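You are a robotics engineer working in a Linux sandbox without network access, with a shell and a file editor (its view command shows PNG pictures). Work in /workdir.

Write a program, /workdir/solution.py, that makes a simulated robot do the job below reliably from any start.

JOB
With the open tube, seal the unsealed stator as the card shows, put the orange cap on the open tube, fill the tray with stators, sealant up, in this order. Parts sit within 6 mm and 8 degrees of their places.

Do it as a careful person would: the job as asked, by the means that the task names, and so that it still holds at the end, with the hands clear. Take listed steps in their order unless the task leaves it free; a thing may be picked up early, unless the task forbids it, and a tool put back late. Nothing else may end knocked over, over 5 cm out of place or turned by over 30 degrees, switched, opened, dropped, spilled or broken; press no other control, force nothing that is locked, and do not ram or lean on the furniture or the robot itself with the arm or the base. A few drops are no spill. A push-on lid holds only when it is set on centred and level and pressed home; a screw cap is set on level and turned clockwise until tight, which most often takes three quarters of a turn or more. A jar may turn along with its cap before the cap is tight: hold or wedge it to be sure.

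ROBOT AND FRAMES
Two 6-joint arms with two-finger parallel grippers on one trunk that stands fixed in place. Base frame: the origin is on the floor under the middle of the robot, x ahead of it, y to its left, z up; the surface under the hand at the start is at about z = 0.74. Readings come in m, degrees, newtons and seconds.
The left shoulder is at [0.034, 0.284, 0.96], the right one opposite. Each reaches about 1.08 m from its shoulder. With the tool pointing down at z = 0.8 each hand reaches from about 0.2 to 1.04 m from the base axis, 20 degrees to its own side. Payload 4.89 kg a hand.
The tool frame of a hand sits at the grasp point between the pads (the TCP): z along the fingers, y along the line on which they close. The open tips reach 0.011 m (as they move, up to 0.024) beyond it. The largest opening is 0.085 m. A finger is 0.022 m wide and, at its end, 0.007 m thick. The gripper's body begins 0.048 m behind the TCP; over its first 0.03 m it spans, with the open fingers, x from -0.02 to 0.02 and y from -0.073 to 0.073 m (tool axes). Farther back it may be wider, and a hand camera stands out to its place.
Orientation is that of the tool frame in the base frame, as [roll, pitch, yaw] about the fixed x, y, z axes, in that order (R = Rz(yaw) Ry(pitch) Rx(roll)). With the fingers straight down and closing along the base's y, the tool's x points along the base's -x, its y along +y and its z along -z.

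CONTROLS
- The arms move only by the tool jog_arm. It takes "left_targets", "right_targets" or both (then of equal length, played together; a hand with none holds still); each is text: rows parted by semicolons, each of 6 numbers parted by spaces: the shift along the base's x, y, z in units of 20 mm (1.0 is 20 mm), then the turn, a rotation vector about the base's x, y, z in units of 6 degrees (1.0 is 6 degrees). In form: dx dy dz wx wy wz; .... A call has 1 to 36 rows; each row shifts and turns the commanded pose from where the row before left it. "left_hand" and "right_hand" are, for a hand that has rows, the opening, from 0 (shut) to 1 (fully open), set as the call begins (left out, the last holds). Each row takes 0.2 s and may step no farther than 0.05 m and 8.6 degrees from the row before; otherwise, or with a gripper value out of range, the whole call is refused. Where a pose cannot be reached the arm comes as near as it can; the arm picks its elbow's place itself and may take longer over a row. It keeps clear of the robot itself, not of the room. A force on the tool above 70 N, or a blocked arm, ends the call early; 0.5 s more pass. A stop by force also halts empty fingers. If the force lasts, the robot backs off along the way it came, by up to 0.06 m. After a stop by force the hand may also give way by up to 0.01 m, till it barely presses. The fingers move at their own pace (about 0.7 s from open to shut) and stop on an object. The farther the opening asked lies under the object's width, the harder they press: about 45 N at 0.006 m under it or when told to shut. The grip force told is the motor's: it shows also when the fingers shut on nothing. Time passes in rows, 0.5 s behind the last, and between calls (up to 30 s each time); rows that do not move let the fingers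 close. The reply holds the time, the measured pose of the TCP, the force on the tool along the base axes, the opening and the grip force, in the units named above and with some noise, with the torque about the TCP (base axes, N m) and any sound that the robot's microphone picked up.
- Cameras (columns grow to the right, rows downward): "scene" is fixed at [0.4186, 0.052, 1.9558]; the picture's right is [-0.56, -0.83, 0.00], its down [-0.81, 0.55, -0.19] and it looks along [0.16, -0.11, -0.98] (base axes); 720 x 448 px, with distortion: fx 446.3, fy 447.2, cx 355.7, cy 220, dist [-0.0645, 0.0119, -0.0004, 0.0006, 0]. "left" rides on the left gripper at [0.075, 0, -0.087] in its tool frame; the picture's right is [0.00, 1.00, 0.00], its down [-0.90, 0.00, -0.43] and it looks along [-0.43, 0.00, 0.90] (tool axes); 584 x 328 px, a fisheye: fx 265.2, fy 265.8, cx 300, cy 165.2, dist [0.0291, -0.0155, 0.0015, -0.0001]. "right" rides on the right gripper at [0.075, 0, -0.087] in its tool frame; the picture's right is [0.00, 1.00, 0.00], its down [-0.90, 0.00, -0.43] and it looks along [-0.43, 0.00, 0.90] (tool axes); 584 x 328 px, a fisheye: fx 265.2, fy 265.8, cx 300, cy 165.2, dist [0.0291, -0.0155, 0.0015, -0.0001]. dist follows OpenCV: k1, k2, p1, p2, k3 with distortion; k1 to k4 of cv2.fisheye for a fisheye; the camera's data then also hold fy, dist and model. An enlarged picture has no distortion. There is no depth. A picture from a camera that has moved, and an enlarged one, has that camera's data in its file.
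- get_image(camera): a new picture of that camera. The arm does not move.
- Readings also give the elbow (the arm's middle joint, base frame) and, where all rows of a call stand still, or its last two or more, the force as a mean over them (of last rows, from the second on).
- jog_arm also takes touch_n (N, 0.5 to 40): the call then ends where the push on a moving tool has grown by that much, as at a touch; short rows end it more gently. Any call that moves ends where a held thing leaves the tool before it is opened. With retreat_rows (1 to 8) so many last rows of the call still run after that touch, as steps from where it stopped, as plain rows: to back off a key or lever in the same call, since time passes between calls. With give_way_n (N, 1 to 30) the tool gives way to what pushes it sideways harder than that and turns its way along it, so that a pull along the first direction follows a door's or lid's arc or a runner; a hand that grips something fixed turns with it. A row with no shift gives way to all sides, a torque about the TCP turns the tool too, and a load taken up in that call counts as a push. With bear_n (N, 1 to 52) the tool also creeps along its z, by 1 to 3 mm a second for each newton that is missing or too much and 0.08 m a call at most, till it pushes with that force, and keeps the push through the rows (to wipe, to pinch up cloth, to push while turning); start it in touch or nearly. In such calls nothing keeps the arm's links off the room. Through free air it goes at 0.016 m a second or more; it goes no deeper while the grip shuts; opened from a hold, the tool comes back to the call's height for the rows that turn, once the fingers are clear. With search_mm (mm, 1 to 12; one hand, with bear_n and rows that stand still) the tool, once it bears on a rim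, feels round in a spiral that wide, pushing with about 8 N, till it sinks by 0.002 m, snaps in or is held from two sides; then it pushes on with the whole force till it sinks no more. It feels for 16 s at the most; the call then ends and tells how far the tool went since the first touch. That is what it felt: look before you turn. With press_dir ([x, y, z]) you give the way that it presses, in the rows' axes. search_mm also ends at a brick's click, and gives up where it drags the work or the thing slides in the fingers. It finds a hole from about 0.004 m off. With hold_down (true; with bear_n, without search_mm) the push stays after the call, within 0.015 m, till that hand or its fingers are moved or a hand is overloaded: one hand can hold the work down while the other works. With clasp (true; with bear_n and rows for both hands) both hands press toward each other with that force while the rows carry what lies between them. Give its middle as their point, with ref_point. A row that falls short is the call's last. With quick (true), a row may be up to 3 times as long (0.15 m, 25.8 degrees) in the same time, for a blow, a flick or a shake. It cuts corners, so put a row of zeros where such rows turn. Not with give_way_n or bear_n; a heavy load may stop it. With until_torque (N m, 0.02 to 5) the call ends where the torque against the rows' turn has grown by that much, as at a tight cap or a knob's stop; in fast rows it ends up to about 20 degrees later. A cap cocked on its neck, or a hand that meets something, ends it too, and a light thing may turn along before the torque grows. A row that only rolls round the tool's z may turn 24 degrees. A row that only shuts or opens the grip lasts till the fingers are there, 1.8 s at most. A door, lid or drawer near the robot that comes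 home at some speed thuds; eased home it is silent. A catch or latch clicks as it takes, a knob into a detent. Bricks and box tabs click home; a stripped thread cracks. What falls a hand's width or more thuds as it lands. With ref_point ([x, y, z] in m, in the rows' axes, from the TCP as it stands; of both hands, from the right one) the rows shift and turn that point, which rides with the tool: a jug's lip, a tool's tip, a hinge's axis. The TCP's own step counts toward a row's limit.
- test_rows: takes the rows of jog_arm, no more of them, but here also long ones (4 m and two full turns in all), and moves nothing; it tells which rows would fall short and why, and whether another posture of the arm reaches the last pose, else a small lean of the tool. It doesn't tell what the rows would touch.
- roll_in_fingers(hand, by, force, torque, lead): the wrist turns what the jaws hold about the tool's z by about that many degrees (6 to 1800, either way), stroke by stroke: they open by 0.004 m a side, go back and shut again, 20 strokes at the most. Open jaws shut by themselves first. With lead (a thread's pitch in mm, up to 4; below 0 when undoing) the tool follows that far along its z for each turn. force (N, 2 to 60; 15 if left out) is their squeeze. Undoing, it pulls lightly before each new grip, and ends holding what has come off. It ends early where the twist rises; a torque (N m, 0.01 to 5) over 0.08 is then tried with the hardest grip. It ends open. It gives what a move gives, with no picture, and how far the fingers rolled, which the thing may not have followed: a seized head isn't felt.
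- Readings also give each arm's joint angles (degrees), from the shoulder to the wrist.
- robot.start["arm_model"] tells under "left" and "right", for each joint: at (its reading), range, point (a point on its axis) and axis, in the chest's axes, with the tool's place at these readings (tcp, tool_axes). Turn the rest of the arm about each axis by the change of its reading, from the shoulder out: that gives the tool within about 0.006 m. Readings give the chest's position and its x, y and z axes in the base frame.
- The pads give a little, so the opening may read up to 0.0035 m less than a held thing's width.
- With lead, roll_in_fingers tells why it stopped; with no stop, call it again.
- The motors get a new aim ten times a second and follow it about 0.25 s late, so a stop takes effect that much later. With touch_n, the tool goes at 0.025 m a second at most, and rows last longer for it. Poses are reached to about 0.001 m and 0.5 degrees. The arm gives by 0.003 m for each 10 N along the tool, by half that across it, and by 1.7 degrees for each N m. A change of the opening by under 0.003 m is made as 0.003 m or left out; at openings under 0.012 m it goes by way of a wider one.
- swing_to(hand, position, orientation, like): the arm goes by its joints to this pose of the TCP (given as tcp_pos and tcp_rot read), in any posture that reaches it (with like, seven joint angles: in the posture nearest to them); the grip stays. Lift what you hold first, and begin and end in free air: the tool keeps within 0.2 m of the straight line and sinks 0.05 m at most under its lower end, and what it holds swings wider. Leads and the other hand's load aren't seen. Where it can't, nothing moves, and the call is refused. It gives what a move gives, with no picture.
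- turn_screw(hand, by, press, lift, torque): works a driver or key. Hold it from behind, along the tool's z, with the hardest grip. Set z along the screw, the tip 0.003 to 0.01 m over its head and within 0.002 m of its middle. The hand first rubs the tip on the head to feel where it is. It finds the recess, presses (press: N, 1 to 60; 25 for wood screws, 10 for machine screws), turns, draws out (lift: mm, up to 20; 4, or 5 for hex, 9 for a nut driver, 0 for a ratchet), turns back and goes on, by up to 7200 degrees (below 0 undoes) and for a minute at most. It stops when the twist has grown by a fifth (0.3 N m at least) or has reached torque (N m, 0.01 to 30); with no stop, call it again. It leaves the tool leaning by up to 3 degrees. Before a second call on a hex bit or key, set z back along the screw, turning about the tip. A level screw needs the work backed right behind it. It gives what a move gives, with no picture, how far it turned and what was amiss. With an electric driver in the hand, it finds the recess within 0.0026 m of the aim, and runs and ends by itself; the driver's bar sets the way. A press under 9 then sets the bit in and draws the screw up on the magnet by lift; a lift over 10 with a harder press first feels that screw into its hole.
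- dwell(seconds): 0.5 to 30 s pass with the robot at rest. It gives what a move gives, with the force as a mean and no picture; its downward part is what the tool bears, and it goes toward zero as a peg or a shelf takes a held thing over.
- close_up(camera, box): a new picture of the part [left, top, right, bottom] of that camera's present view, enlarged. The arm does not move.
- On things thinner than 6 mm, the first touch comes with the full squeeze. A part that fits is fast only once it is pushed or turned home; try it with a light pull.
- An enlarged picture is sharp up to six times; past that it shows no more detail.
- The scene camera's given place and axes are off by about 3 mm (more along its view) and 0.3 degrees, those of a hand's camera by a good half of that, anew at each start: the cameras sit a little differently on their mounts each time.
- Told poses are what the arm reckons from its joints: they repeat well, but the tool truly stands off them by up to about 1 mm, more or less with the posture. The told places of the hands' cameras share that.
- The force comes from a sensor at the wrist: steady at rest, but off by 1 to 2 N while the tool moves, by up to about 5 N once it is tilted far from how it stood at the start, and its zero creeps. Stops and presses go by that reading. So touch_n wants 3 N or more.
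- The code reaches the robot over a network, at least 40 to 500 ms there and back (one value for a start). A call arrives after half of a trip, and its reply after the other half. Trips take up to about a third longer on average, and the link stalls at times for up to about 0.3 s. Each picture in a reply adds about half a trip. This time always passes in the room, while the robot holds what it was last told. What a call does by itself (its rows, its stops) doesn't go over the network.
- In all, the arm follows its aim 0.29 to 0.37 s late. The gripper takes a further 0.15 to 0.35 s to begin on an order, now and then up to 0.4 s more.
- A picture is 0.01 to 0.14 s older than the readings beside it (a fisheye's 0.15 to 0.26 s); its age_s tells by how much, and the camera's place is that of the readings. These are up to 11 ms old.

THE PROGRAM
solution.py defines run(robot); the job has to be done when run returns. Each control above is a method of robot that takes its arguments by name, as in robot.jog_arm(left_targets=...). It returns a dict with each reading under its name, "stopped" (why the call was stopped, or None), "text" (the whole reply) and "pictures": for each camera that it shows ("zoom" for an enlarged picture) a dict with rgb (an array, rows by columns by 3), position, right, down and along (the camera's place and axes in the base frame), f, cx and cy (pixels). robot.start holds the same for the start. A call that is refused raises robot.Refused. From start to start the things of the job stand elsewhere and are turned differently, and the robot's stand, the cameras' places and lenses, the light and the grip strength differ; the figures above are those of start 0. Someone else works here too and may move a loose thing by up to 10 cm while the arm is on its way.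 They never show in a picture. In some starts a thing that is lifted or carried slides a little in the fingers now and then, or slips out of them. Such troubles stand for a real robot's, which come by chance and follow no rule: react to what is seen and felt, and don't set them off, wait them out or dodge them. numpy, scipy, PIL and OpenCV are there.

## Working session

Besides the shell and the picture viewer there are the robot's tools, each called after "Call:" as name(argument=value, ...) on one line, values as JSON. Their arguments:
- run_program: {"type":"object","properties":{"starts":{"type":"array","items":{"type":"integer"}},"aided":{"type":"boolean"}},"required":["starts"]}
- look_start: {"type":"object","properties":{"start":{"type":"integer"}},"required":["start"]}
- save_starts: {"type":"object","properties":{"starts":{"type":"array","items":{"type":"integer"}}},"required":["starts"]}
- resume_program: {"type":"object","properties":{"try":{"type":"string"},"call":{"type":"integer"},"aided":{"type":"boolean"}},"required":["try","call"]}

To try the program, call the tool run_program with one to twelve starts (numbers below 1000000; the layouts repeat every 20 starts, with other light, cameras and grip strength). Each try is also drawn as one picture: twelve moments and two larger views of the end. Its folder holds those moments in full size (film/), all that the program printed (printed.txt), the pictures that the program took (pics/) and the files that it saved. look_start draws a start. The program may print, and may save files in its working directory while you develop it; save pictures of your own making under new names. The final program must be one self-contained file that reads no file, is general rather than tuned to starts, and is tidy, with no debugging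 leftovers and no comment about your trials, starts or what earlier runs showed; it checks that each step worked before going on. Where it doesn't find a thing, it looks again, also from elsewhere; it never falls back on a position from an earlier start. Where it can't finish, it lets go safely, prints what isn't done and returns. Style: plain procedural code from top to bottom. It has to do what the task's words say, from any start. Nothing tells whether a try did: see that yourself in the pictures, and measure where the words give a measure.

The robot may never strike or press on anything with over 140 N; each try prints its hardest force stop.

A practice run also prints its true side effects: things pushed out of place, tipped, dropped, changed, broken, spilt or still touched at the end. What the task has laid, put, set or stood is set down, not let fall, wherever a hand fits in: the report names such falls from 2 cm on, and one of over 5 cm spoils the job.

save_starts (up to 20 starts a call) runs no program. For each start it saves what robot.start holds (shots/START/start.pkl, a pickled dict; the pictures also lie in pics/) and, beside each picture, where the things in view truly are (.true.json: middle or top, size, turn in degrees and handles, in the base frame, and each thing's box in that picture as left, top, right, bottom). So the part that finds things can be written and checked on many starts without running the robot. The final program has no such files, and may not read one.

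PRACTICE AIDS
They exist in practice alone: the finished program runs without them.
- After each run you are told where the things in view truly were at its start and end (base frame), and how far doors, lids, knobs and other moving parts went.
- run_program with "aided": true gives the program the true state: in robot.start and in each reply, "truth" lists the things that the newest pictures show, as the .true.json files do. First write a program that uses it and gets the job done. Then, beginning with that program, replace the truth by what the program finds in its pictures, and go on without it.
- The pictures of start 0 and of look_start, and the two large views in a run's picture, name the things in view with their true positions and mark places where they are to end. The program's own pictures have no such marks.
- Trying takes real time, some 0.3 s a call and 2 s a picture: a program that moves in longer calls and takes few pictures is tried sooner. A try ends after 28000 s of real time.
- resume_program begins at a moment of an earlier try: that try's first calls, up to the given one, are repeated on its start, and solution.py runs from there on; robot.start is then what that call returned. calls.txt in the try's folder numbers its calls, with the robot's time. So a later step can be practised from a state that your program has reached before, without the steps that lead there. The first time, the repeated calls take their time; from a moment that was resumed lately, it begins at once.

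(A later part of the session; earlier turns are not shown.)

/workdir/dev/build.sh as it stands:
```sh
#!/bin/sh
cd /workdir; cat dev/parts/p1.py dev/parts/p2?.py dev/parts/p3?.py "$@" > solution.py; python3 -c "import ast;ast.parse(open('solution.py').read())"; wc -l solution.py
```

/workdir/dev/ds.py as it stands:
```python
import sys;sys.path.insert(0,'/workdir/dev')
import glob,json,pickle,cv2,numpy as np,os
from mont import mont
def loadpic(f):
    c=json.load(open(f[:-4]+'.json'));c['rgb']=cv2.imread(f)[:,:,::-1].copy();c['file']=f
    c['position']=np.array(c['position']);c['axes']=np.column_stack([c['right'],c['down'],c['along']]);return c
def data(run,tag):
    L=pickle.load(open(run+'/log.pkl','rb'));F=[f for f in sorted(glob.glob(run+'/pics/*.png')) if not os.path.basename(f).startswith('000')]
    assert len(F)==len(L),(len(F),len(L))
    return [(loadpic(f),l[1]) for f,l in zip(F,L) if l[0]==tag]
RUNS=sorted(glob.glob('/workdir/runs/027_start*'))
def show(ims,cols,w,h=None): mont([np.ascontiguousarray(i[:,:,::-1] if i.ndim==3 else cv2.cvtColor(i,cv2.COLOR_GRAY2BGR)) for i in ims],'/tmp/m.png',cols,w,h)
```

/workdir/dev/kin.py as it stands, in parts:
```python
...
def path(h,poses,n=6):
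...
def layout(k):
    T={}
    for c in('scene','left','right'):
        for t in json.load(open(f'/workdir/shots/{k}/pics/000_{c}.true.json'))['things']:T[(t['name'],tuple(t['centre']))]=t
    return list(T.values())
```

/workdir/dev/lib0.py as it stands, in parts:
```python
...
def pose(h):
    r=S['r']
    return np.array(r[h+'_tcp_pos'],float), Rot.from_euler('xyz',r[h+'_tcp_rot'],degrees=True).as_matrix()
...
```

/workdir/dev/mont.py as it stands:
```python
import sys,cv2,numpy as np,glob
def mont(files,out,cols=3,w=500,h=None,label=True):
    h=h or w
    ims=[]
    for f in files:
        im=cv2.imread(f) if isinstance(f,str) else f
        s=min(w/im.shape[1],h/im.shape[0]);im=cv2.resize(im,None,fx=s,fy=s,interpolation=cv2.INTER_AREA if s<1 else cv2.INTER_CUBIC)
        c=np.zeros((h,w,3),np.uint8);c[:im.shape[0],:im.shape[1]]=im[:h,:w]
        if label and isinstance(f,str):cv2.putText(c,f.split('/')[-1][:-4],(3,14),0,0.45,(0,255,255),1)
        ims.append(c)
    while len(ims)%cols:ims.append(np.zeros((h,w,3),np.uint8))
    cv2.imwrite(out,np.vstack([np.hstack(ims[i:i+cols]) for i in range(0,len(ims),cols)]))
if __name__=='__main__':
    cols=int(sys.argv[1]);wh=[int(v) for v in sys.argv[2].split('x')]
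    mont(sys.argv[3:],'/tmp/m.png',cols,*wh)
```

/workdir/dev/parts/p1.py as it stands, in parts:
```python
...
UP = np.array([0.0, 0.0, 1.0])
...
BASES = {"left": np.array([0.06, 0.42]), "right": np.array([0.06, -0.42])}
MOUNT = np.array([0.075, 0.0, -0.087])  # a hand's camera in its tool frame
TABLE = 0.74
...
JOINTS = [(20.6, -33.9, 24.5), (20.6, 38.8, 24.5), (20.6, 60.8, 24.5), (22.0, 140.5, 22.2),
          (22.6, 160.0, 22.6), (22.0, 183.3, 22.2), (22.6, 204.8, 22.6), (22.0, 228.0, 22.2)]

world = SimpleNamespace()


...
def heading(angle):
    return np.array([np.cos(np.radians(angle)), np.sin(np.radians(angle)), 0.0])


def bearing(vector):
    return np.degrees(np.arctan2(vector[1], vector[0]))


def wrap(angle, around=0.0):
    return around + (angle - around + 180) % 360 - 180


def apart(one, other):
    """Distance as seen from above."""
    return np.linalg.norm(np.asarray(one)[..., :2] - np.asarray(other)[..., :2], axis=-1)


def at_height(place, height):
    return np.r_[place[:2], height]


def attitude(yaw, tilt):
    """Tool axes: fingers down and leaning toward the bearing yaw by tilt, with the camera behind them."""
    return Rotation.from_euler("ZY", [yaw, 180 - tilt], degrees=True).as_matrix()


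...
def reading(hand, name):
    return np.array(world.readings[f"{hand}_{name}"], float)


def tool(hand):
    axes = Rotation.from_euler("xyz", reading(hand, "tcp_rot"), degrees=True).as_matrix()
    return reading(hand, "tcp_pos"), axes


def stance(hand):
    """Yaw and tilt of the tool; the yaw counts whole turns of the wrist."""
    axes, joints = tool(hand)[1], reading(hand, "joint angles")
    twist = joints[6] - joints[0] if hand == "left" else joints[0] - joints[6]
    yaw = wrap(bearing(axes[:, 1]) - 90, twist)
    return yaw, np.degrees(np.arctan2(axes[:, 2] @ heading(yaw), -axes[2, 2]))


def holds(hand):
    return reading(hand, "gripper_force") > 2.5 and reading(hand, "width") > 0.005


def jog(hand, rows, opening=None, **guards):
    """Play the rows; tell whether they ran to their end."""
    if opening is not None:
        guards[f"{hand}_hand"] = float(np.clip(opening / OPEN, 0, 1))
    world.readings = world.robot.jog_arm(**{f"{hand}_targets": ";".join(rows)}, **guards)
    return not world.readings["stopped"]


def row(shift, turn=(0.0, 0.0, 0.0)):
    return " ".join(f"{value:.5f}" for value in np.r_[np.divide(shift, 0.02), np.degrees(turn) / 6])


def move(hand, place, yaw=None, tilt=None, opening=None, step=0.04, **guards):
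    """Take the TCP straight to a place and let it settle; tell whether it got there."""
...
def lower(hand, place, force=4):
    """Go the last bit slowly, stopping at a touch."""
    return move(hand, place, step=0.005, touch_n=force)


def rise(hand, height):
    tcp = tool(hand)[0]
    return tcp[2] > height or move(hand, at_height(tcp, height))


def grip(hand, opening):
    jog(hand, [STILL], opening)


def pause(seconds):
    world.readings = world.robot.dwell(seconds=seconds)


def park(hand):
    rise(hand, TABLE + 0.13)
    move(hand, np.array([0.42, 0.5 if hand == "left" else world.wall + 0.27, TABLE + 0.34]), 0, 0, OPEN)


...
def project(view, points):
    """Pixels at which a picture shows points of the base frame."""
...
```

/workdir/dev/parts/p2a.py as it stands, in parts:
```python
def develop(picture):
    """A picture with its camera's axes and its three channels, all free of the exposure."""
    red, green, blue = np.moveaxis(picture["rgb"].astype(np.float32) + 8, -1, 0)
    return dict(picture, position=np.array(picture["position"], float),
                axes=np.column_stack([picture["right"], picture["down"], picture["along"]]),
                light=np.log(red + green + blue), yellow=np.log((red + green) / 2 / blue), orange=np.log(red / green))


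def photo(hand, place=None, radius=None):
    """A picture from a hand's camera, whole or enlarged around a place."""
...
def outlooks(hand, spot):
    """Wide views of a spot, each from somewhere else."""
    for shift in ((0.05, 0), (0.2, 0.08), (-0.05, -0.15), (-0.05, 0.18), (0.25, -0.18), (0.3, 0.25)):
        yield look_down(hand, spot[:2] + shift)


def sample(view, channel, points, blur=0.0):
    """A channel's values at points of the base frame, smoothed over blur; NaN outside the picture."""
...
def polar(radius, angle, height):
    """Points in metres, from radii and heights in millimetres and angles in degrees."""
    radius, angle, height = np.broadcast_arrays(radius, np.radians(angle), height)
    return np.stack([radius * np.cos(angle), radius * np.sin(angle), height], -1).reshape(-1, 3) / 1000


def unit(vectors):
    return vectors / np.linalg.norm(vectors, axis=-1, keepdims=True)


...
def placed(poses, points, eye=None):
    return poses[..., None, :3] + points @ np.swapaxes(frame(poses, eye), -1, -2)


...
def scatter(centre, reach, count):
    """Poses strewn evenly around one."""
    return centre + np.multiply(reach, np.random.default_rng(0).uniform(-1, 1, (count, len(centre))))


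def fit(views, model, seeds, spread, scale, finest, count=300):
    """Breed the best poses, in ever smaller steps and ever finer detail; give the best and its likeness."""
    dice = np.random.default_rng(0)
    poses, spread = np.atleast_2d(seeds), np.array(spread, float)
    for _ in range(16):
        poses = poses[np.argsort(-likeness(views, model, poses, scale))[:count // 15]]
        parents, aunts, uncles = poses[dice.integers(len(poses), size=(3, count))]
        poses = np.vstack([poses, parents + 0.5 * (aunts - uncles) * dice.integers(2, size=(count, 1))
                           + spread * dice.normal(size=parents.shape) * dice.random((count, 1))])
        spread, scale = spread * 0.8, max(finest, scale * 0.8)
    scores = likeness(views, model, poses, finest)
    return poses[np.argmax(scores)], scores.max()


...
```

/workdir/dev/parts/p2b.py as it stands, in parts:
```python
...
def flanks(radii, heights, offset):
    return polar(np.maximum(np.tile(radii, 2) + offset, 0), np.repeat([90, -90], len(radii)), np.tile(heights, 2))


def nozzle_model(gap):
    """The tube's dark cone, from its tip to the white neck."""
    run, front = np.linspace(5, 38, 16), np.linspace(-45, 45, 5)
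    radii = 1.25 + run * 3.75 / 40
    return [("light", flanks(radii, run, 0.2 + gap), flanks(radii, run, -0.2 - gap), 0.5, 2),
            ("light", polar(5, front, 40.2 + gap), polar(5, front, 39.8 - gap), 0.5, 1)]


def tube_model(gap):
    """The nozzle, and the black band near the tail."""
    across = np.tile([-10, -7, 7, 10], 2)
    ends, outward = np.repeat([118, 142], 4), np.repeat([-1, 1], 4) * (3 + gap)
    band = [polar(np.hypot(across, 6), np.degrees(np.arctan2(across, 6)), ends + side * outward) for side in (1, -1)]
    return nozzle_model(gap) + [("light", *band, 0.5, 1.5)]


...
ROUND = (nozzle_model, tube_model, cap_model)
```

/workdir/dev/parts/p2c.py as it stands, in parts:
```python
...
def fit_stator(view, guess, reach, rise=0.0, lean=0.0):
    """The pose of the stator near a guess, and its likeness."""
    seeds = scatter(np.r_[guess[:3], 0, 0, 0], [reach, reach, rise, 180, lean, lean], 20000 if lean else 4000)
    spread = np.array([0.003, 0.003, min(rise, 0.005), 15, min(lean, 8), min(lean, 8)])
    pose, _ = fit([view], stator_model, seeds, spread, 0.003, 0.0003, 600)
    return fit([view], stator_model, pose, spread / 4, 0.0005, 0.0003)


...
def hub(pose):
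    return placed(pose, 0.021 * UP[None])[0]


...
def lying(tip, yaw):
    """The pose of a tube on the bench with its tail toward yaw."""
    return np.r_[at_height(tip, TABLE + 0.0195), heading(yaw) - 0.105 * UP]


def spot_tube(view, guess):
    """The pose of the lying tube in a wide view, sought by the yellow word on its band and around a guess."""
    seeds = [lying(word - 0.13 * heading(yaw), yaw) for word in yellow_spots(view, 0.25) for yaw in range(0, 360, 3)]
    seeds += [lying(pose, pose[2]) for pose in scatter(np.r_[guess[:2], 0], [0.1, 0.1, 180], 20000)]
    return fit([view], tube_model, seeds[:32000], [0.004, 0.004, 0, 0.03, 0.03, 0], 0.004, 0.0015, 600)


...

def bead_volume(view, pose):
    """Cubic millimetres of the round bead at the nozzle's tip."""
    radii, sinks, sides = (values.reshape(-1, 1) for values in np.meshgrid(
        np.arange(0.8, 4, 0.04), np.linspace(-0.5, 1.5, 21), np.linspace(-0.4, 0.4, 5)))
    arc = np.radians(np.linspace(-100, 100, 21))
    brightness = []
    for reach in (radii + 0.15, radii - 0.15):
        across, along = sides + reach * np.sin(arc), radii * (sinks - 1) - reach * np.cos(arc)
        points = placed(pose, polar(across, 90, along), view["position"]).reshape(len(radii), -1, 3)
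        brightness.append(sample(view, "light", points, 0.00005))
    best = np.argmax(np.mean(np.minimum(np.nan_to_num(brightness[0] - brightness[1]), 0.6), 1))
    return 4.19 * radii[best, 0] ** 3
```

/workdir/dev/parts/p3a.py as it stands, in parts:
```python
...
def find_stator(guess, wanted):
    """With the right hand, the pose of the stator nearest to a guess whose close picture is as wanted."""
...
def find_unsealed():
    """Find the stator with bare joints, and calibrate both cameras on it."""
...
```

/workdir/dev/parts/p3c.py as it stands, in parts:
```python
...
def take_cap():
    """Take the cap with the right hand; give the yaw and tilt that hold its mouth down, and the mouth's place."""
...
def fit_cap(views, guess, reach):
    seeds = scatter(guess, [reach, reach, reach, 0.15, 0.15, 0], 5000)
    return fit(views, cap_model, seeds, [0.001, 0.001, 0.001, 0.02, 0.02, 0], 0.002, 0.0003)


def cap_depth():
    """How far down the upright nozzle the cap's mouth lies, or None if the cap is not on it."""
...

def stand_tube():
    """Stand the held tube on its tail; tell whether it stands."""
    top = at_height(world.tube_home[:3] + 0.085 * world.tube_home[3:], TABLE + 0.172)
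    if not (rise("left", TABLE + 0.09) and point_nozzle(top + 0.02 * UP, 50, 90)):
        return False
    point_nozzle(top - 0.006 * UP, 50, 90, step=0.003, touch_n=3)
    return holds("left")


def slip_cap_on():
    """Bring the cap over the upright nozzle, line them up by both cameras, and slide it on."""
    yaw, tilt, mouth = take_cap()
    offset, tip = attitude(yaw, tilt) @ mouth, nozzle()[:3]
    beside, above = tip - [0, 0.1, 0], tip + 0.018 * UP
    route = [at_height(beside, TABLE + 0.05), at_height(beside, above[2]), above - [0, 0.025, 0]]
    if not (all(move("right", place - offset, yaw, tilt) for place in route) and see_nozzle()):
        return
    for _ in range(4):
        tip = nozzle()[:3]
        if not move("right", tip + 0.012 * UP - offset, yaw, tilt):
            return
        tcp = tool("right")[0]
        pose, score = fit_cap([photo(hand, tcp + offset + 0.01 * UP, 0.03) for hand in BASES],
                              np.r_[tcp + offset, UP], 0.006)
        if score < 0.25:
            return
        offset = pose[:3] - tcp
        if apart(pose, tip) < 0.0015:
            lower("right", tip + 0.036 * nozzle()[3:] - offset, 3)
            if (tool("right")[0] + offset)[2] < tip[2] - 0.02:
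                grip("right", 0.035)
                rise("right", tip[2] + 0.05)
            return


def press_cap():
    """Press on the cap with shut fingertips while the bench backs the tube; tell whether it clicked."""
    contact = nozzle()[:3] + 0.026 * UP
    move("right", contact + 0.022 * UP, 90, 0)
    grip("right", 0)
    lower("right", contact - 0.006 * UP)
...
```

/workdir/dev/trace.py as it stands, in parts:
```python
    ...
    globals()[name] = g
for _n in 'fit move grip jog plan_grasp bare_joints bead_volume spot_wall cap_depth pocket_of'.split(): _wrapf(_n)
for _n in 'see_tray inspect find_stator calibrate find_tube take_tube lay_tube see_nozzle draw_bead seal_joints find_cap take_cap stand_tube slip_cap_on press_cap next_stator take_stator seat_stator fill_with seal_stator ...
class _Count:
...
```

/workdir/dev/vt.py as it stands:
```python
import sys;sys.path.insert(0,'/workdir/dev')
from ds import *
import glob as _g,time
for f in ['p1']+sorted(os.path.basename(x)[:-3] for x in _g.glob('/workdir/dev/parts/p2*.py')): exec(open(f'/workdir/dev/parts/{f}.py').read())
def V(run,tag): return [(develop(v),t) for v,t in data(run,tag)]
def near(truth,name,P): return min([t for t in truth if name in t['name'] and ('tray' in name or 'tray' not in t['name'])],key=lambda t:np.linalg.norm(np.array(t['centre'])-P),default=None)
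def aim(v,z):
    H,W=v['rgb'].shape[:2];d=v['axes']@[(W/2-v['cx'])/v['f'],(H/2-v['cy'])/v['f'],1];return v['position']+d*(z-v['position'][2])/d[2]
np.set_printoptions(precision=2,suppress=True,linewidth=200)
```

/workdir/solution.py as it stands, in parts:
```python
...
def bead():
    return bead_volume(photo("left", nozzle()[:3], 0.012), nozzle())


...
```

```bash
cd /workdir; python3 dev/mont.py 4 380x380 runs/029_start0/pics/{456,469,470,471}_zoom.png; sed -n 485,516p runs/029_start0/log.txt | cut -c1-170
cat > /tmp/k.py <<'E'
exec(open('/workdir/dev/kin.py').read())
from scipy.spatial.transform import Rotation
def att(y,t): return Rotation.from_euler("ZY",[y,180-t],degrees=True).as_matrix()
for k in range(20):
    L=layout(k);tb=[t for t in L if 'tube' in t['name']][0];c=np.array(tb['centre'])
    s=[t for t in L if 'unsealed' in t['name']][0]['centre'];cp=[t for t in L if 'cap' in t['name']][0]['centre']
    out=[]
    for y in (50,70,90):
        r=path('left',[(np.r_[c[:2],.85],att(y,0)),(np.r_[c[:2],.85],att(y,-74))],4)[-1];out.append((y,r[1],r[2],r[3]))
    print(k,c[:2].round(2),np.round(s[:2],2),np.round(cp[:2],2),tb.get('turn'),out)
E
python3 /tmp/k.py
```

```text
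 643.9 #391   grip l 0.0257 w0.0265 g0.9
 648.8 #395   grip l 0.0360 w0.0356 g0.1
 650.1 #396   grip l 0.0247 w0.0256 g2.4
 655.0 #400   grip l 0.0360 w0.0364 g0.0
 657.6 #401   grip l 0.0240 w0.0256 g5.9
 662.5 #405   move l [ 0.4252 -0.0227  0.8013] [90. 10.] err [0.2 0.2 0. ] F[-0.3  1.3 -0.2] w0.0256 g5.2
 662.5 #405  < take_tube None
 662.5 #405  > stand_tube ()
 664.0 #406   move l [ 0.4254 -0.0225  0.83  ] [90. 10.] err [ 0.  -0.1 -0.1] F[-0.3  0.4 -0.8] w0.0256 g5.8
 668.0 #407   move l [ 0.4378 -0.0024  0.8562] [ 50. -73.] err [-0.1 -1.1  0.2] F[ 1.3 -2.1 -2.6] w0.0256 g5.4
 670.5 #408   NOTE ['stopped in row 9 (left hand): the force on the tool changed by as much as was asked; the commanded pose now li']
 670.5 #408   move l [ 0.4378 -0.0024  0.8302] [ 50. -73.] err [ 0.2 -0.4  7.2] F[ 1.3 -2.2 -2. ] w0.0256 g5.9 FAIL
 670.5 #408  < stand_tube True
 670.5 #409  < cap_depth None
 670.5 #409  > slip_cap_on ()
 670.5 #409   > take_cap ()
 670.5 #409    > find_cap ()
 673.0 #410     move r [ 0.521  -0.3186  1.0595] [ -0. -25.] err [ 0.1  0.3 -0.8] F[-0.6  0.5  0.2] w0.0853 g0.1
 675.7 #412     move r [ 0.4435 -0.3186  0.8566] [  0. -15.] err [ 0.2 -0.5  0.6] F[ 0.   0.5 -0.1] w0.0400 g0.1
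 675.7 #413    < find_cap ([ 0.3952 -0.3176  0.75  ],[-0. -0. -1.])
 680.0 #414    move r [ 0.3952 -0.3176  0.81  ] [90.  0.] err [-1.   0.3 -0.3] F[-0.1  1.1 -0.5] w0.0400 g0.1
 682.6 #415    move r [ 0.3952 -0.3176  0.775 ] [90.  0.] err [-0.2  0.5 -0.7] F[-0.6  0.3 -0.3] w0.0400 g0.0
 685.0 #416    grip r 0.0060 w0.0125 g44.7
 686.6 #417    move r [ 0.395  -0.3171  0.8193] [90.  0.] err [ 0.2 -0.2  0.6] F[-0.5  0.6 -1.5] w0.0125 g44.4
 686.6 #417   < take_cap (90,0,[ 0.0005 -0.0001  0.0343])
 689.1 #418   move r [ 0.4285 -0.1145  0.8243] [90.  0.] err [ 0.3  0.5 -0.6] F[-0.6  0.2 -0.8] w0.0125 g44.4
 691.1 #419   move r [ 0.4285 -0.1145  0.9658] [90.  0.] err [-0.1 -0.4  0. ] F[-0.5  0.6 -1. ] w0.0125 g44.5
 692.8 #420   move r [ 0.4285 -0.0395  0.9658] [90. -0.] err [ 0.2  0.  -0.3] F[-0.7  0.7 -0.5] w0.0125 g44.4
 692.8 #420   > see_nozzle ()
 692.8 #422    fit nozzle_model ([ 0.4305 -0.0055  0.9227  0.0661 -0.0479 -0.6216],0.2316)
 692.8 #422   < see_nozzle False
 692.8 #422  < slip_cap_on None
0 [ 0.43 -0.01] [ 0.44 -0.19] [ 0.4  -0.32] None [(50, np.float64(0.0), np.float64(0.889), 53), (70, np.float64(0.0), np.float64(0.889), 40), (90, np.float64(0.0), np.float64(0.866), 30)]
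1 [ 0.49 -0.06] [ 0.5  -0.23] [ 0.44 -0.37] None [(50, np.float64(0.0), np.float64(0.889), 66), (70, np.float64(0.0), np.float64(0.889), 53), (90, np.float64(0.0), np.float64(0.85), 41)]
2 [0.46 0.1 ] [ 0.45 -0.1 ] [ 0.48 -0.21] None [(50, np.float64(0.0), np.float64(0.889), 46), (70, np.float64(0.0), np.float64(0.889), 39), (90, np.float64(0.0), np.float64(0.889), 25)]
3 [0.5  0.05] [ 0.49 -0.16] [ 0.52 -0.26] None [(50, np.float64(0.0), np.float64(0.889), 56), (70, np.float64(0.0), np.float64(0.889), 47), (90, np.float64(0.0), np.float64(0.889), 33)]
4 [0.41 0.02] [ 0.41 -0.13] [ 0.44 -0.28] None [(50, np.float64(0.0), np.float64(0.889), 46), (70, np.float64(0.0), np.float64(0.889), 35), (90, np.float64(0.0), np.float64(0.886), 23)]
5 [0.51 0.09] [ 0.46 -0.1 ] [ 0.48 -0.22] None [(50, np.float64(0.0), np.float64(0.889), 55), (70, np.float64(0.0), np.float64(0.889), 49), (90, np.float64(0.0), np.float64(0.889), 34)]
6 [0.41 0.07] [ 0.4  -0.13] [ 0.35 -0.23] None [(50, np.float64(0.0), np.float64(0.889), 42), (70, np.float64(0.0), np.float64(0.889), 33), (90, np.float64(0.0), np.float64(0.889), 19)]
7 [0.34 0.04] [ 0.35 -0.18] [ 0.4  -0.27] None [(50, np.float64(0.0), np.float64(0.889), 37), (70, np.float64(0.0), np.float64(0.889), 25), (90, np.float64(0.0), np.float64(0.889), 12)]
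8 [0.47 0.14] [ 0.49 -0.02] [ 0.44 -0.17] None [(50, np.float64(0.0), np.float64(0.889), 45), (70, np.float64(0.0), np.float64(0.889), 40), (90, np.float64(0.0), np.float64(0.889), 27)]
9 [ 0.51 -0.04] [ 0.48 -0.21] [ 0.47 -0.34] None [(50, np.float64(0.0), np.float64(0.889), 67), (70, np.float64(0.0), np.float64(0.889), 55), (90, np.float64(0.0), np.float64(0.861), 44)]
10 [0.47 0.06] [ 0.48 -0.12] [ 0.46 -0.24] None [(50, np.float64(0.0), np.float64(0.889), 50), (70, np.float64(0.0), np.float64(0.889), 42), (90, np.float64(0.0), np.float64(0.889), 28)]
11 [0.46 0.06] [ 0.43 -0.09] [ 0.48 -0.24] None [(50, np.float64(0.0), np.float64(0.889), 50), (70, np.float64(0.0), np.float64(0.889), 42), (90, np.float64(0.0), np.float64(0.889), 28)]
12 [0.43 0.01] [ 0.43 -0.2 ] [ 0.41 -0.3 ] None [(50, np.float64(0.0), np.float64(0.889), 50), (70, np.float64(0.0), np.float64(0.889), 39), (90, np.float64(0.0), np.float64(0.878), 27)]
13 [0.43 0.1 ] [ 0.45 -0.09] [ 0.4  -0.21] None [(50, np.float64(0.0), np.float64(0.889), 43), (70, np.float64(0.0), np.float64(0.889), 35), (90, np.float64(0.0), np.float64(0.889), 21)]
14 [0.4  0.06] [ 0.38 -0.12] [ 0.4  -0.25] None [(50, np.float64(0.0), np.float64(0.889), 42), (70, np.float64(0.0), np.float64(0.889), 32), (90, np.float64(0.0), np.float64(0.889), 18)]
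15 [0.46 0.07] [ 0.46 -0.13] [ 0.48 -0.24] None [(50, np.float64(0.0), np.float64(0.889), 49), (70, np.float64(0.0), np.float64(0.889), 41), (90, np.float64(0.0), np.float64(0.889), 26)]
16 [0.43 0.01] [ 0.39 -0.17] [ 0.42 -0.3 ] None [(50, np.float64(0.0), np.float64(0.889), 51), (70, np.float64(0.0), np.float64(0.889), 39), (90, np.float64(0.0), np.float64(0.879), 28)]
17 [0.44 0.17] [0.44 0.  ] [ 0.45 -0.14] None [(50, np.float64(0.0), np.float64(0.889), 38), (70, np.float64(0.0), np.float64(0.889), 33), (90, np.float64(0.0), np.float64(0.889), 22)]
18 [ 0.48 -0.05] [ 0.48 -0.21] [ 0.51 -0.35] None [(50, np.float64(0.0), np.float64(0.889), 63), (70, np.float64(0.0), np.float64(0.889), 50), (90, np.float64(0.0), np.float64(0.855), 40)]
19 [0.42 0.09] [ 0.4 -0.1] [ 0.44 -0.22] None [(50, np.float64(0.0), np.float64(0.889), 42), (70, np.float64(0.0), np.float64(0.889), 34), (90, np.float64(0.0), np.float64(0.889), 20)]
```

View /tmp/m.png

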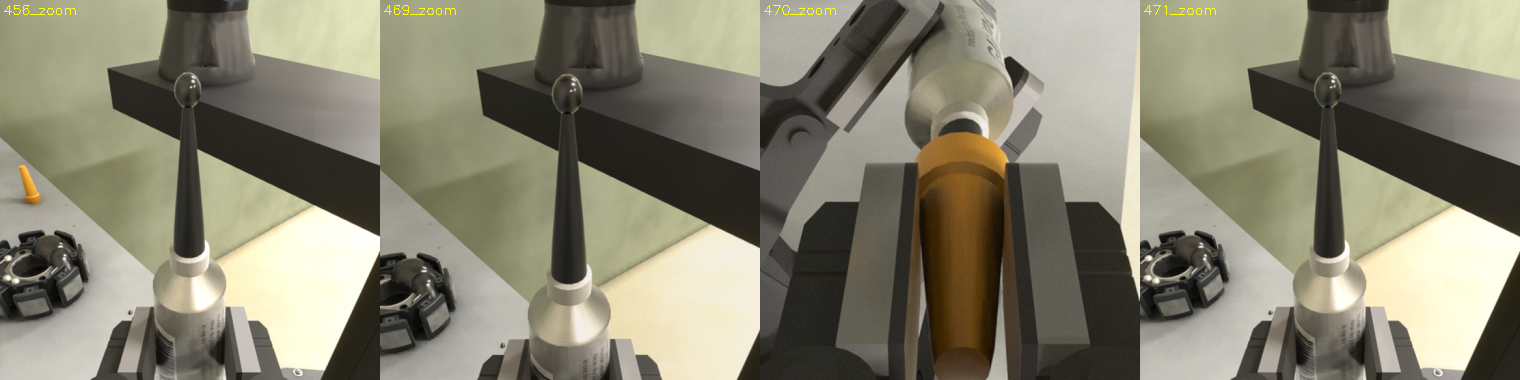

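```bash
cd /workdir/dev; cp -r parts /tmp/parts_v1; python3 - <<'E'
import re
def sub(f,a,b):
    s=open(f).read(); assert s.count(a)==1,(f,a,s.count(a)); open(f,'w').write(s.replace(a,b))
sub('parts/p2b.py','''    """The tube's dark cone, from its tip to the white neck."""
    run, front = np.linspace(5, 38, 16), np.linspace(-45, 45, 5)
    radii = 1.25 + run * 3.75 / 40
    return [("light", flanks(radii, run, 0.2 + gap), flanks(radii, run, -0.2 - gap), 0.5, 2),
            ("light", polar(5, front, 40.2 + gap), polar(5, front, 39.8 - gap), 0.5, 1)]''',
'''    """The tube's dark cone, from the drop at its tip to the white neck."""
    run, front = np.linspace(4, 34, 16), np.linspace(-45, 45, 5)
    radii = 1.08 + 0.1125 * run
    return [("light", flanks(radii, run, 0.2 + gap), flanks(radii, run, -0.2 - gap), 0.5, 2),
            ("light", polar(5.2 + gap, front, 38.2 + gap), polar(5, front, 37.9 - gap), 0.5, 1)]''')
sub('parts/p2b.py','np.repeat([118, 142], 4)','np.repeat([116, 140], 4)')
sub('parts/p2a.py','''        spread, scale = spread * 0.8, max(finest, scale * 0.8)
''','''        if model in ROUND:
            poses[:, 3:] = unit(poses[:, 3:])
        spread, scale = spread * 0.8, max(finest, scale * 0.8)
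''')
sub('parts/p2c.py','TABLE + 0.0195','TABLE + 0.0193')
sub('parts/p2c.py','word - 0.13 *','word - 0.128 *')
s=open('parts/p2c.py').read()
s=s[:s.index('def bead_volume')]+'''def bead_volume(view, pose):
    """Cubic millimetres of the round bead at the nozzle's tip."""
    radii, sinks, sides = (values.reshape(-1, 1) for values in np.meshgrid(
        np.arange(0.8, 3.5, 0.04), np.linspace(-1.5, 0.7, 31), np.linspace(-0.5, 0.5, 7)))
    arc = np.radians(np.linspace(-110, 110, 23))
    brightness = []
    for reach in (radii + 0.2, radii - 0.2):
        across, along = sides + reach * np.sin(arc), radii * sinks - reach * np.cos(arc)
        points = placed(pose, polar(across, 90, along), view["position"]).reshape(len(radii), -1, 3)
        brightness.append(sample(view, "light", points, 0.00005))
    best = np.argmax(np.mean(np.minimum(np.nan_to_num(brightness[0] - brightness[1]), 0.6), 1))
    return 4.19 * radii[best, 0] ** 3
'''
open('parts/p2c.py','w').write(s)
E
cat > /tmp/t.py <<'E'
exec(open('/workdir/dev/vt.py').read())
ims=[]
R='/workdir/runs/029_start0/pics/'
# two-camera fits, lying fits
def draw(v,pose):
    im=v['rgb'].copy()
    for ch,hi,lo,c,w in nozzle_model(0.2):
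        for P,col in((hi,(255,0,0)),(lo,(0,255,0))):
            for u in project(v,placed(pose,P,v['position'])): cv2.circle(im,tuple(np.int32(u*16)),12,col,-1,cv2.LINE_AA,4)
    cv2.circle(im,tuple(np.int32(project(v,pose[:3])*16)),16,(0,255,255),-1,cv2.LINE_AA,4)
    return im
L=[l for l in open('/workdir/runs/029_start0/log.txt') if 'fit nozzle' in l][:4]
for l in L: print(l.strip())
import re
G=[np.array(re.findall(r'-?\d+\.\d*',l.split('[')[1])[:6],float) for l in L]
for g in G: g[3:]=unit(g[3:])
v=develop(loadpic(R+'036_zoom.png'));g=lying(G[0],bearing(G[0][3:]))
p,s=fit([v],nozzle_model,scatter(g,[.008,.008,0,.1,.1,0],2000),[.001,.001,0,.01,.01,0],.001,.0003);print(p*1000,s,bead_volume(v,p),v['rgb'].shape);ims.append(draw(v,p))
for names,g in((('046','047'),G[1]),(('054','055'),G[2]),(('066','067'),G[3])):
    vs=[develop(loadpic(R+n+'_zoom.png')) for n in names]
    p,s=fit(vs,nozzle_model,scatter(g,[.008]*3+[.15]*3,10000),[.001]*3+[.02]*3,.002,.0002,600);print(p*1000,s,[bead_volume(v,p) for v in vs]);ims+=[draw(v,p) for v in vs]
for f in ['016_start1/pics/028','016_start1/pics/036','018_start1/pics/028','018_start1/pics/057','013_start1/pics/035','013_start1/pics/044']:
    v=develop(loadpic('/workdir/runs/'+f+'_zoom.png'))
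    tip=aim(v,0.7725);tail=None
    best=None
    d=v['axes']
    p,s=fit([v],nozzle_model,scatter(np.r_[tip,heading(30)*.56+.83*UP],[.003,.003,0,.8,.8,0],8000),[.001,.001,0,.05,.05,0],.001,.0003)
    print(f,p*1000,s,bead_volume(v,np.r_[tip,p[3:]]))
show(ims,4,380)
E
python3 /tmp/t.py
```

```text
62.2 #28   fit nozzle_model ([ 0.4266 -0.1004  0.7595  0.0378  1.0566 -0.105 ],0.6616)
77.5 #37    fit nozzle_model ([ 0.4257 -0.0883  0.7813  0.5684  0.2866  0.9238],0.5367)
83.3 #44    fit nozzle_model ([ 0.4282 -0.0885  0.7798  0.5359  0.2749  0.9242],0.6589)
95.5 #54    fit nozzle_model ([ 0.4272 -0.0893  0.7804  0.4552  0.2358  0.76  ],0.6597)
[ 427.88  -98.75  759.3    37.32  992.21 -118.89] 0.66400295 2.8553676800000014 (584, 584, 3)
[427.15 -88.86 783.64 510.99 258.59 819.77] 0.56186575 [np.float64(3.7070438400000025), np.float64(2.1452800000000005)]
[428.84 -89.38 782.24 503.46 247.05 827.94] 0.60055774 [np.float64(2.8553676800000014), np.float64(2.1452800000000005)]
[427.87 -90.21 782.85 513.97 257.66 818.2 ] 0.604016 [np.float64(2.483429760000001), np.float64(2.1452800000000005)]
016_start1/pics/028 [ 504.78 -154.19  772.5  -277.57  -36.5   960.01] 0.34155512 18.481855360000026
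016_start1/pics/036 [ 513.74 -148.92  772.5  -326.73  -93.27  940.5 ] 0.34920487 6.540154240000007
018_start1/pics/028 [ 504.15 -154.47  772.5  -277.21  -36.39  960.12] 0.3427402 22.84294144000004
018_start1/pics/057 [ 507.3  -152.25  772.5  -346.3  -114.57  931.1 ] 0.35065624 4.190000000000003
013_start1/pics/035 [ 505.58 -153.53  772.5  -287.44  -55.5   956.19] 0.33489475 3.262702720000002
013_start1/pics/044 [ 507.25 -151.3   772.5  -279.31 -241.47  929.34] 0.33705914 2.1452800000000005
```

View /tmp/m.png

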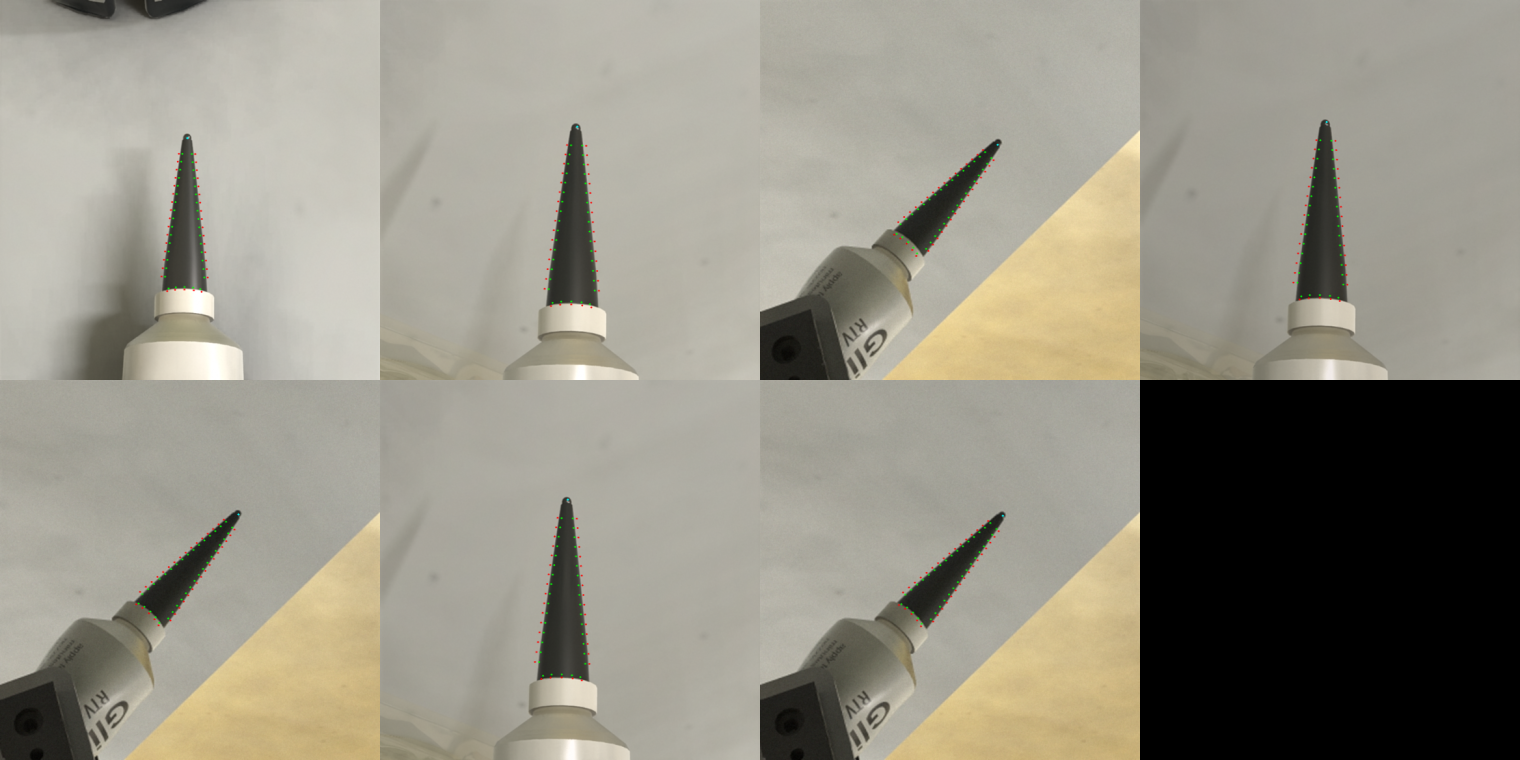

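```bash
cd /workdir/dev; cat > parts/p3b.py <<'E'


# The tube

def nozzle():
    """The pose of the tube in the left hand: its tip, and the way to its tail."""
    tcp, axes = tool("left")
    return np.r_[tcp + axes @ world.held[:3], axes @ world.held[3:]]


def note_nozzle(pose):
    tcp, axes = tool("left")
    world.held = np.r_[(pose[:3] - tcp) @ axes, unit(pose[3:]) @ axes]


def point_nozzle(tip, yaw, elevation, **how):
    """Take the held tube's tip to a place, with its tail toward yaw and its nozzle raised by the elevation."""
    tilt = np.degrees(np.arctan2(-world.held[3], -world.held[5])) - 90 - elevation
    return move("left", tip - attitude(yaw, tilt) @ world.held[:3], yaw, tilt, **how) and holds("left")


def watch(place):
    """Aim the right camera at a place from the side."""
    move("right", place + 0.233 * (UP - heading(120)) - attitude(120, 20) @ MOUNT, 120, 20)


def glance(guess):
    """The nozzle's pose at a guess's height and the volume of its bead, by the left camera; or two Nones."""
    view = photo("left", guess[:3] + 0.018 * guess[3:], 0.032)
    seeds = scatter(guess, [0.008, 0.008, 0, 0.1, 0.1, 0], 3000)
    pose, score = fit([view], nozzle_model, seeds, [0.001, 0.001, 0, 0.01, 0.01, 0], 0.001, 0.0002)
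    return (pose, bead_volume(view, pose)) if score > 0.33 else (None, None)


def see_nozzle(shift=0.0):
    """Measure the held nozzle with both cameras, the right one's place mended by a shift; give its bead, or None."""
    guess = nozzle()
    views = [photo(hand, guess[:3] + 0.018 * guess[3:], 0.035) for hand in BASES]
    views[1]["position"] += shift
    seeds = scatter(guess, [0.008, 0.008, 0.008, 0.15, 0.15, 0.15], 10000)
    pose, score = fit(views, nozzle_model, seeds, [0.001, 0.001, 0.001, 0.02, 0.02, 0.02], 0.002, 0.0002, 600)
    if score < 0.33:
        return None
    note_nozzle(pose)
    return bead_volume(views[0], pose)


def find_tube():
    """The pose of the tube on the bench, from close above it."""
    for view in outlooks("left", world.tube):
        pose, score = spot_tube(view, world.tube)
        if score < 0.4:
            continue
        middle = pose[:3] + 0.075 * pose[3:]
        move("left", at_height(middle, TABLE + 0.16), wrap(bearing(pose[3:]), -15), 0, 0.045)
        seeds = scatter(lying(pose, bearing(pose[3:])), [0.015, 0.015, 0, 0.15, 0.15, 0], 4000)
        pose, score = fit([photo("left", middle, 0.09)], tube_model, seeds, [0.002, 0.002, 0, 0.02, 0.02, 0],
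                          0.002, 0.0005)
        if score > 0.42:
            return pose
    raise RuntimeError("the tube was not found")


def straddle_tube(tilt):
    """Bring the open left fingers around the lying tube's body at this tilt; give the volume of its bead."""
    for _ in range(8):
        close = np.linalg.norm(tool("left")[0] - world.tube[:3] - 0.08 * world.tube[3:]) < 0.03
        pose, volume = glance(world.tube) if close else (None, None)
        if pose is None:
            grip("left", 0.045)
            pose = find_tube()
        yaw = wrap(bearing(pose[3:]), -15)
        world.tube = lying(pose, yaw)
        body = at_height(pose[:3] + 0.0785 * heading(yaw), TABLE + 0.011)
        tcp = body - (0.0145 + max(0, tilt) / 1e4) * attitude(yaw, tilt)[:, 2] + max(0, -tilt) / 1.2e4 * UP
        if volume is None:
            move("left", tcp + 0.04 * UP, yaw, tilt)
        elif np.linalg.norm(tool("left")[0] - tcp) < 0.0025 and np.abs(np.subtract(stance("left"), (yaw, tilt))).max() < 3:
            note_nozzle(world.tube)
            return volume
        move("left", tcp, yaw, tilt, step=0.005, touch_n=4)
    raise RuntimeError("the tube could not be reached")


def close_on_tube(purpose, wanted):
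    """Close on the tube with about the wanted force; give the force felt, and learn from it for the next time."""
    grip("left", world.slack[purpose] - wanted / 5500)
    force = reading("left", "gripper_force")
    world.slack[purpose] += np.clip((force - wanted) / 7000, -0.001, 0.002)
    return force


def lift_tube():
    """Lift the straddled tube in a grip too light to make it flow; tell whether it is held."""
    for _ in range(6):
        if 4.8 < close_on_tube("carry", 6.7) < 8.5:
            return rise("left", tool("left")[0][2] + 0.03) and holds("left")
        grip("left", 0.036)
    return False


def lay_tube():
    """Lay the tube, if it is still held, where it was at first, and open the fingers."""
    tip, yaw = world.tube_home[:3], wrap(bearing(world.tube_home[3:]), -15)
    if holds("left") and point_nozzle(tip + 0.03 * UP, yaw, 6):
        point_nozzle(tip, yaw, 6, step=0.004, touch_n=3)
    world.tube = nozzle()
    grip("left", 0.045)


# Sealing

def draw_bead():
    """Squeeze the lying tube in pulses until a bead for one joint hangs at its tip."""
    volume = straddle_tube(-40)
    if world.tube_home is None:
        world.tube_home = world.tube
    for _ in range(12):
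        if volume > BEAD:
            return
        force = close_on_tube("squeeze", world.squeeze)
        grip("left", 0.036)
        before, volume = volume, straddle_tube(-40)
        if volume - before < 12 and force > world.squeeze - 1.5:
            world.squeeze = min(world.squeeze + 1, 17)
        elif volume - before > 45:
            world.squeeze -= 1
    raise RuntimeError("no sealant comes out")


def dab(stator, witnessed, joint):
    """Touch the held tube's bead on a joint; tell whether it stayed there, or give None if the stator has moved."""
    track = world.tube_home[:3] + np.outer(np.arange(0, 0.17, 0.01), world.tube_home[3:])
    station = at_height(min(track, key=lambda place: abs(apart(place, stator) - 0.1)), TABLE + 0.04)
    volume = point_nozzle(station, 30, -56) and see_nozzle((stator - witnessed)[:3])
    if not (volume and volume > 0.7 * BEAD and point_nozzle(joint + 0.012 * UP, 30, -56)):
        return False
    found, score = fit_stator(photo("right", hub(stator), 0.045), witnessed, 0.01)
    unmoved = score > 0.2 and apart(found, witnessed) < 0.001 and abs(wrap(found[3] - witnessed[3])) < 3
    if unmoved:
        point_nozzle(joint, 30, -56, step=0.004)
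        pause(3)
    if not (point_nozzle(joint + 0.018 * UP, 30, -56) and point_nozzle(station, 30, -56)):
        return False
    left_over = glance(nozzle())[1]
    return left_over is not None and left_over < volume / 2 if unmoved else None


def seal_joints(stator, bare):
    """Put a bead on each joint in the list and strike it off; stop early if the stator has moved."""
    watch(hub(stator))
    move("left", hub(stator) + 0.039 * heading(30) + 0.098 * UP, 30, 22)
    sightings = [fit_stator(photo(hand, hub(stator), 0.045), stator, 0.015) for hand in BASES]
    (stator, _), (witnessed, _) = sightings
    misses = 0
    while bare and misses < 4 and min(score for _, score in sightings) > 0.3:
        draw_bead()
        joint = placed(stator, polar(*bare[0]))[0] - 0.0005 * misses * UP
        sealed = lift_tube() and dab(stator, witnessed, joint)
        lay_tube()
        if sealed is None:
            return
        misses = 0 if sealed else misses + 1
        if sealed:
            bare.pop(0)


def seal_stator():
    world.stator = find_unsealed()
    world.tube, world.tube_home = lying(world.stator[:3] + [0, 0.1, 0], 90), None
    world.slack, world.squeeze = {"carry": 0.0288, "squeeze": 0.029}, 13.0
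    bare = list(JOINTS)
    for _ in range(5):
        seal_joints(world.stator, bare)
        park("left")
        world.stator = find_stator(world.stator, lambda view, found: True)
        if not bare:
            return
    raise RuntimeError(f"{len(bare)} joints are still bare")
E
python3 - <<'E'
def sub(f,a,b):
    s=open(f).read(); assert s.count(a)==1,(f,a,s.count(a)); open(f,'w').write(s.replace(a,b))
sub('parts/p1.py','\nworld = Simple','BEAD = 22  # cubic millimetres that cover a joint\n\nworld = Simple')
s=open('parts/p1.py').read().replace('22.2)]\nBEAD','22.2)]\nBEAD');open('parts/p1.py','w').write(s)
s=open('parts/p3c.py').read()
s=s[:s.index('def stand_tube')]+'''def stand_tube():
    """Take the tube and stand it on its tail; tell whether it stands."""
    straddle_tube(10)
    top = at_height(world.tube_home[:3] + 0.085 * world.tube_home[3:], TABLE + 0.17)
    if lift_tube() and rise("left", TABLE + 0.09) and point_nozzle(top + 0.02 * UP, 60, 90):
        point_nozzle(top - 0.006 * UP, 60, 90, step=0.003, touch_n=3)
        watch(top - 0.02 * UP)
        return holds("left") and see_nozzle() is not None
    return False


def slip_cap_on():
    """Bring the cap over the upright nozzle, line them up by both cameras, and slide it on."""
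    yaw, tilt, mouth = take_cap()
    offset, tip = attitude(yaw, tilt) @ mouth, nozzle()[:3]
    beside = tip - [0, 0.1, 0]
    route = [at_height(beside, TABLE + 0.05), at_height(beside, tip[2] + 0.014)]
    underway = all(move("right", place - offset, yaw, tilt) and holds("right") for place in route)
    for _ in range(4):
        if not (underway and holds("left") and move("right", tip + 0.014 * UP - offset, yaw, tilt)):
            break
        tcp = tool("right")[0]
        pose, score = fit_cap([photo(hand, tcp + offset + 0.01 * UP, 0.03) for hand in BASES],
                              np.r_[tcp + offset, UP], 0.006)
        if score < 0.25:
            break
        offset = pose[:3] - tcp
        if apart(pose, tip) < 0.0015:
            lower("right", tip + 0.034 * nozzle()[3:] - offset, 3)
            if (tool("right")[0] + offset)[2] < tip[2] - 0.02:
                grip("right", 0.035)
                rise("right", tip[2] + 0.05)
                return
    if holds("right"):
        for place in route[::-1]:
            move("right", place - offset)
        move("right", at_height(world.cap, TABLE + 0.03) - offset)
        lower("right", at_height(world.cap, TABLE - 0.003) - offset)
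        grip("right", 0.035)


def press_cap():
    """Press on the cap with shut fingertips while the bench backs the tube; tell whether it clicked."""
    contact = nozzle()[:3] + 0.028 * UP
    move("right", contact + 0.022 * UP, 90, 0)
    grip("right", 0)
    lower("right", contact - 0.006 * UP)
    clicked = False
    for _ in range(14):
        jog("right", [row(-0.001 * UP)] * 2)
        clicked = clicked or "snap" in world.readings["text"]
        if clicked or reading("right", "wrist_force")[2] > 48:
            break
    rise("right", contact[2] + 0.04)
    return clicked


def cap_tube():
    world.cap = world.stator[:3] - [0, 0.13, 0]
    for _ in range(5):
        park("right")
        clicked = False
        if stand_tube():
            if cap_depth() is None:
                slip_cap_on()
            clicked = holds("left") and cap_depth() is not None and press_cap()
        park("right")
        rise("left", tool("left")[0][2] + 0.02)
        lay_tube()
        if clicked:
            park("left")
            return
    raise RuntimeError("the cap did not click home")
'''
open('parts/p3c.py','w').write(s)
s=open('trace.py').read()
s=s.replace("'fit move grip jog plan_grasp bare_joints bead_volume spot_wall cap_depth pocket_of'","'fit move grip jog plan_grasp bare_joints bead_volume spot_wall cap_depth pocket_of close_on_tube'").replace("find_tube take_tube lay_tube see_nozzle draw_bead","find_tube lift_tube lay_tube see_nozzle draw_bead dab")
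open('trace.py','w').write(s)
E
sed -n 14,22p parts/p1.py; ./build.sh dev/trace.py
```

```text
TRAY = np.array([0.1905, 0.2305, 0.02])  # half length, half width and height of the rim
POCKETS = np.array([[x, y, 0.001] for x in (-0.12, 0, 0.12) for y in (-0.165, -0.055, 0.055, 0.165)])
# The card's red spots: radius (mm), angle from the tape, and the height (mm) at which a bead takes.
JOINTS = [(20.6, -33.9, 24.5), (20.6, 38.8, 24.5), (20.6, 60.8, 24.5), (22.0, 140.5, 22.2),
          (22.6, 160.0, 22.6), (22.0, 183.3, 22.2), (22.6, 204.8, 22.6), (22.0, 228.0, 22.2)]
BEAD = 22  # cubic millimetres that cover a joint

world = SimpleNamespace()

1068 solution.py
```

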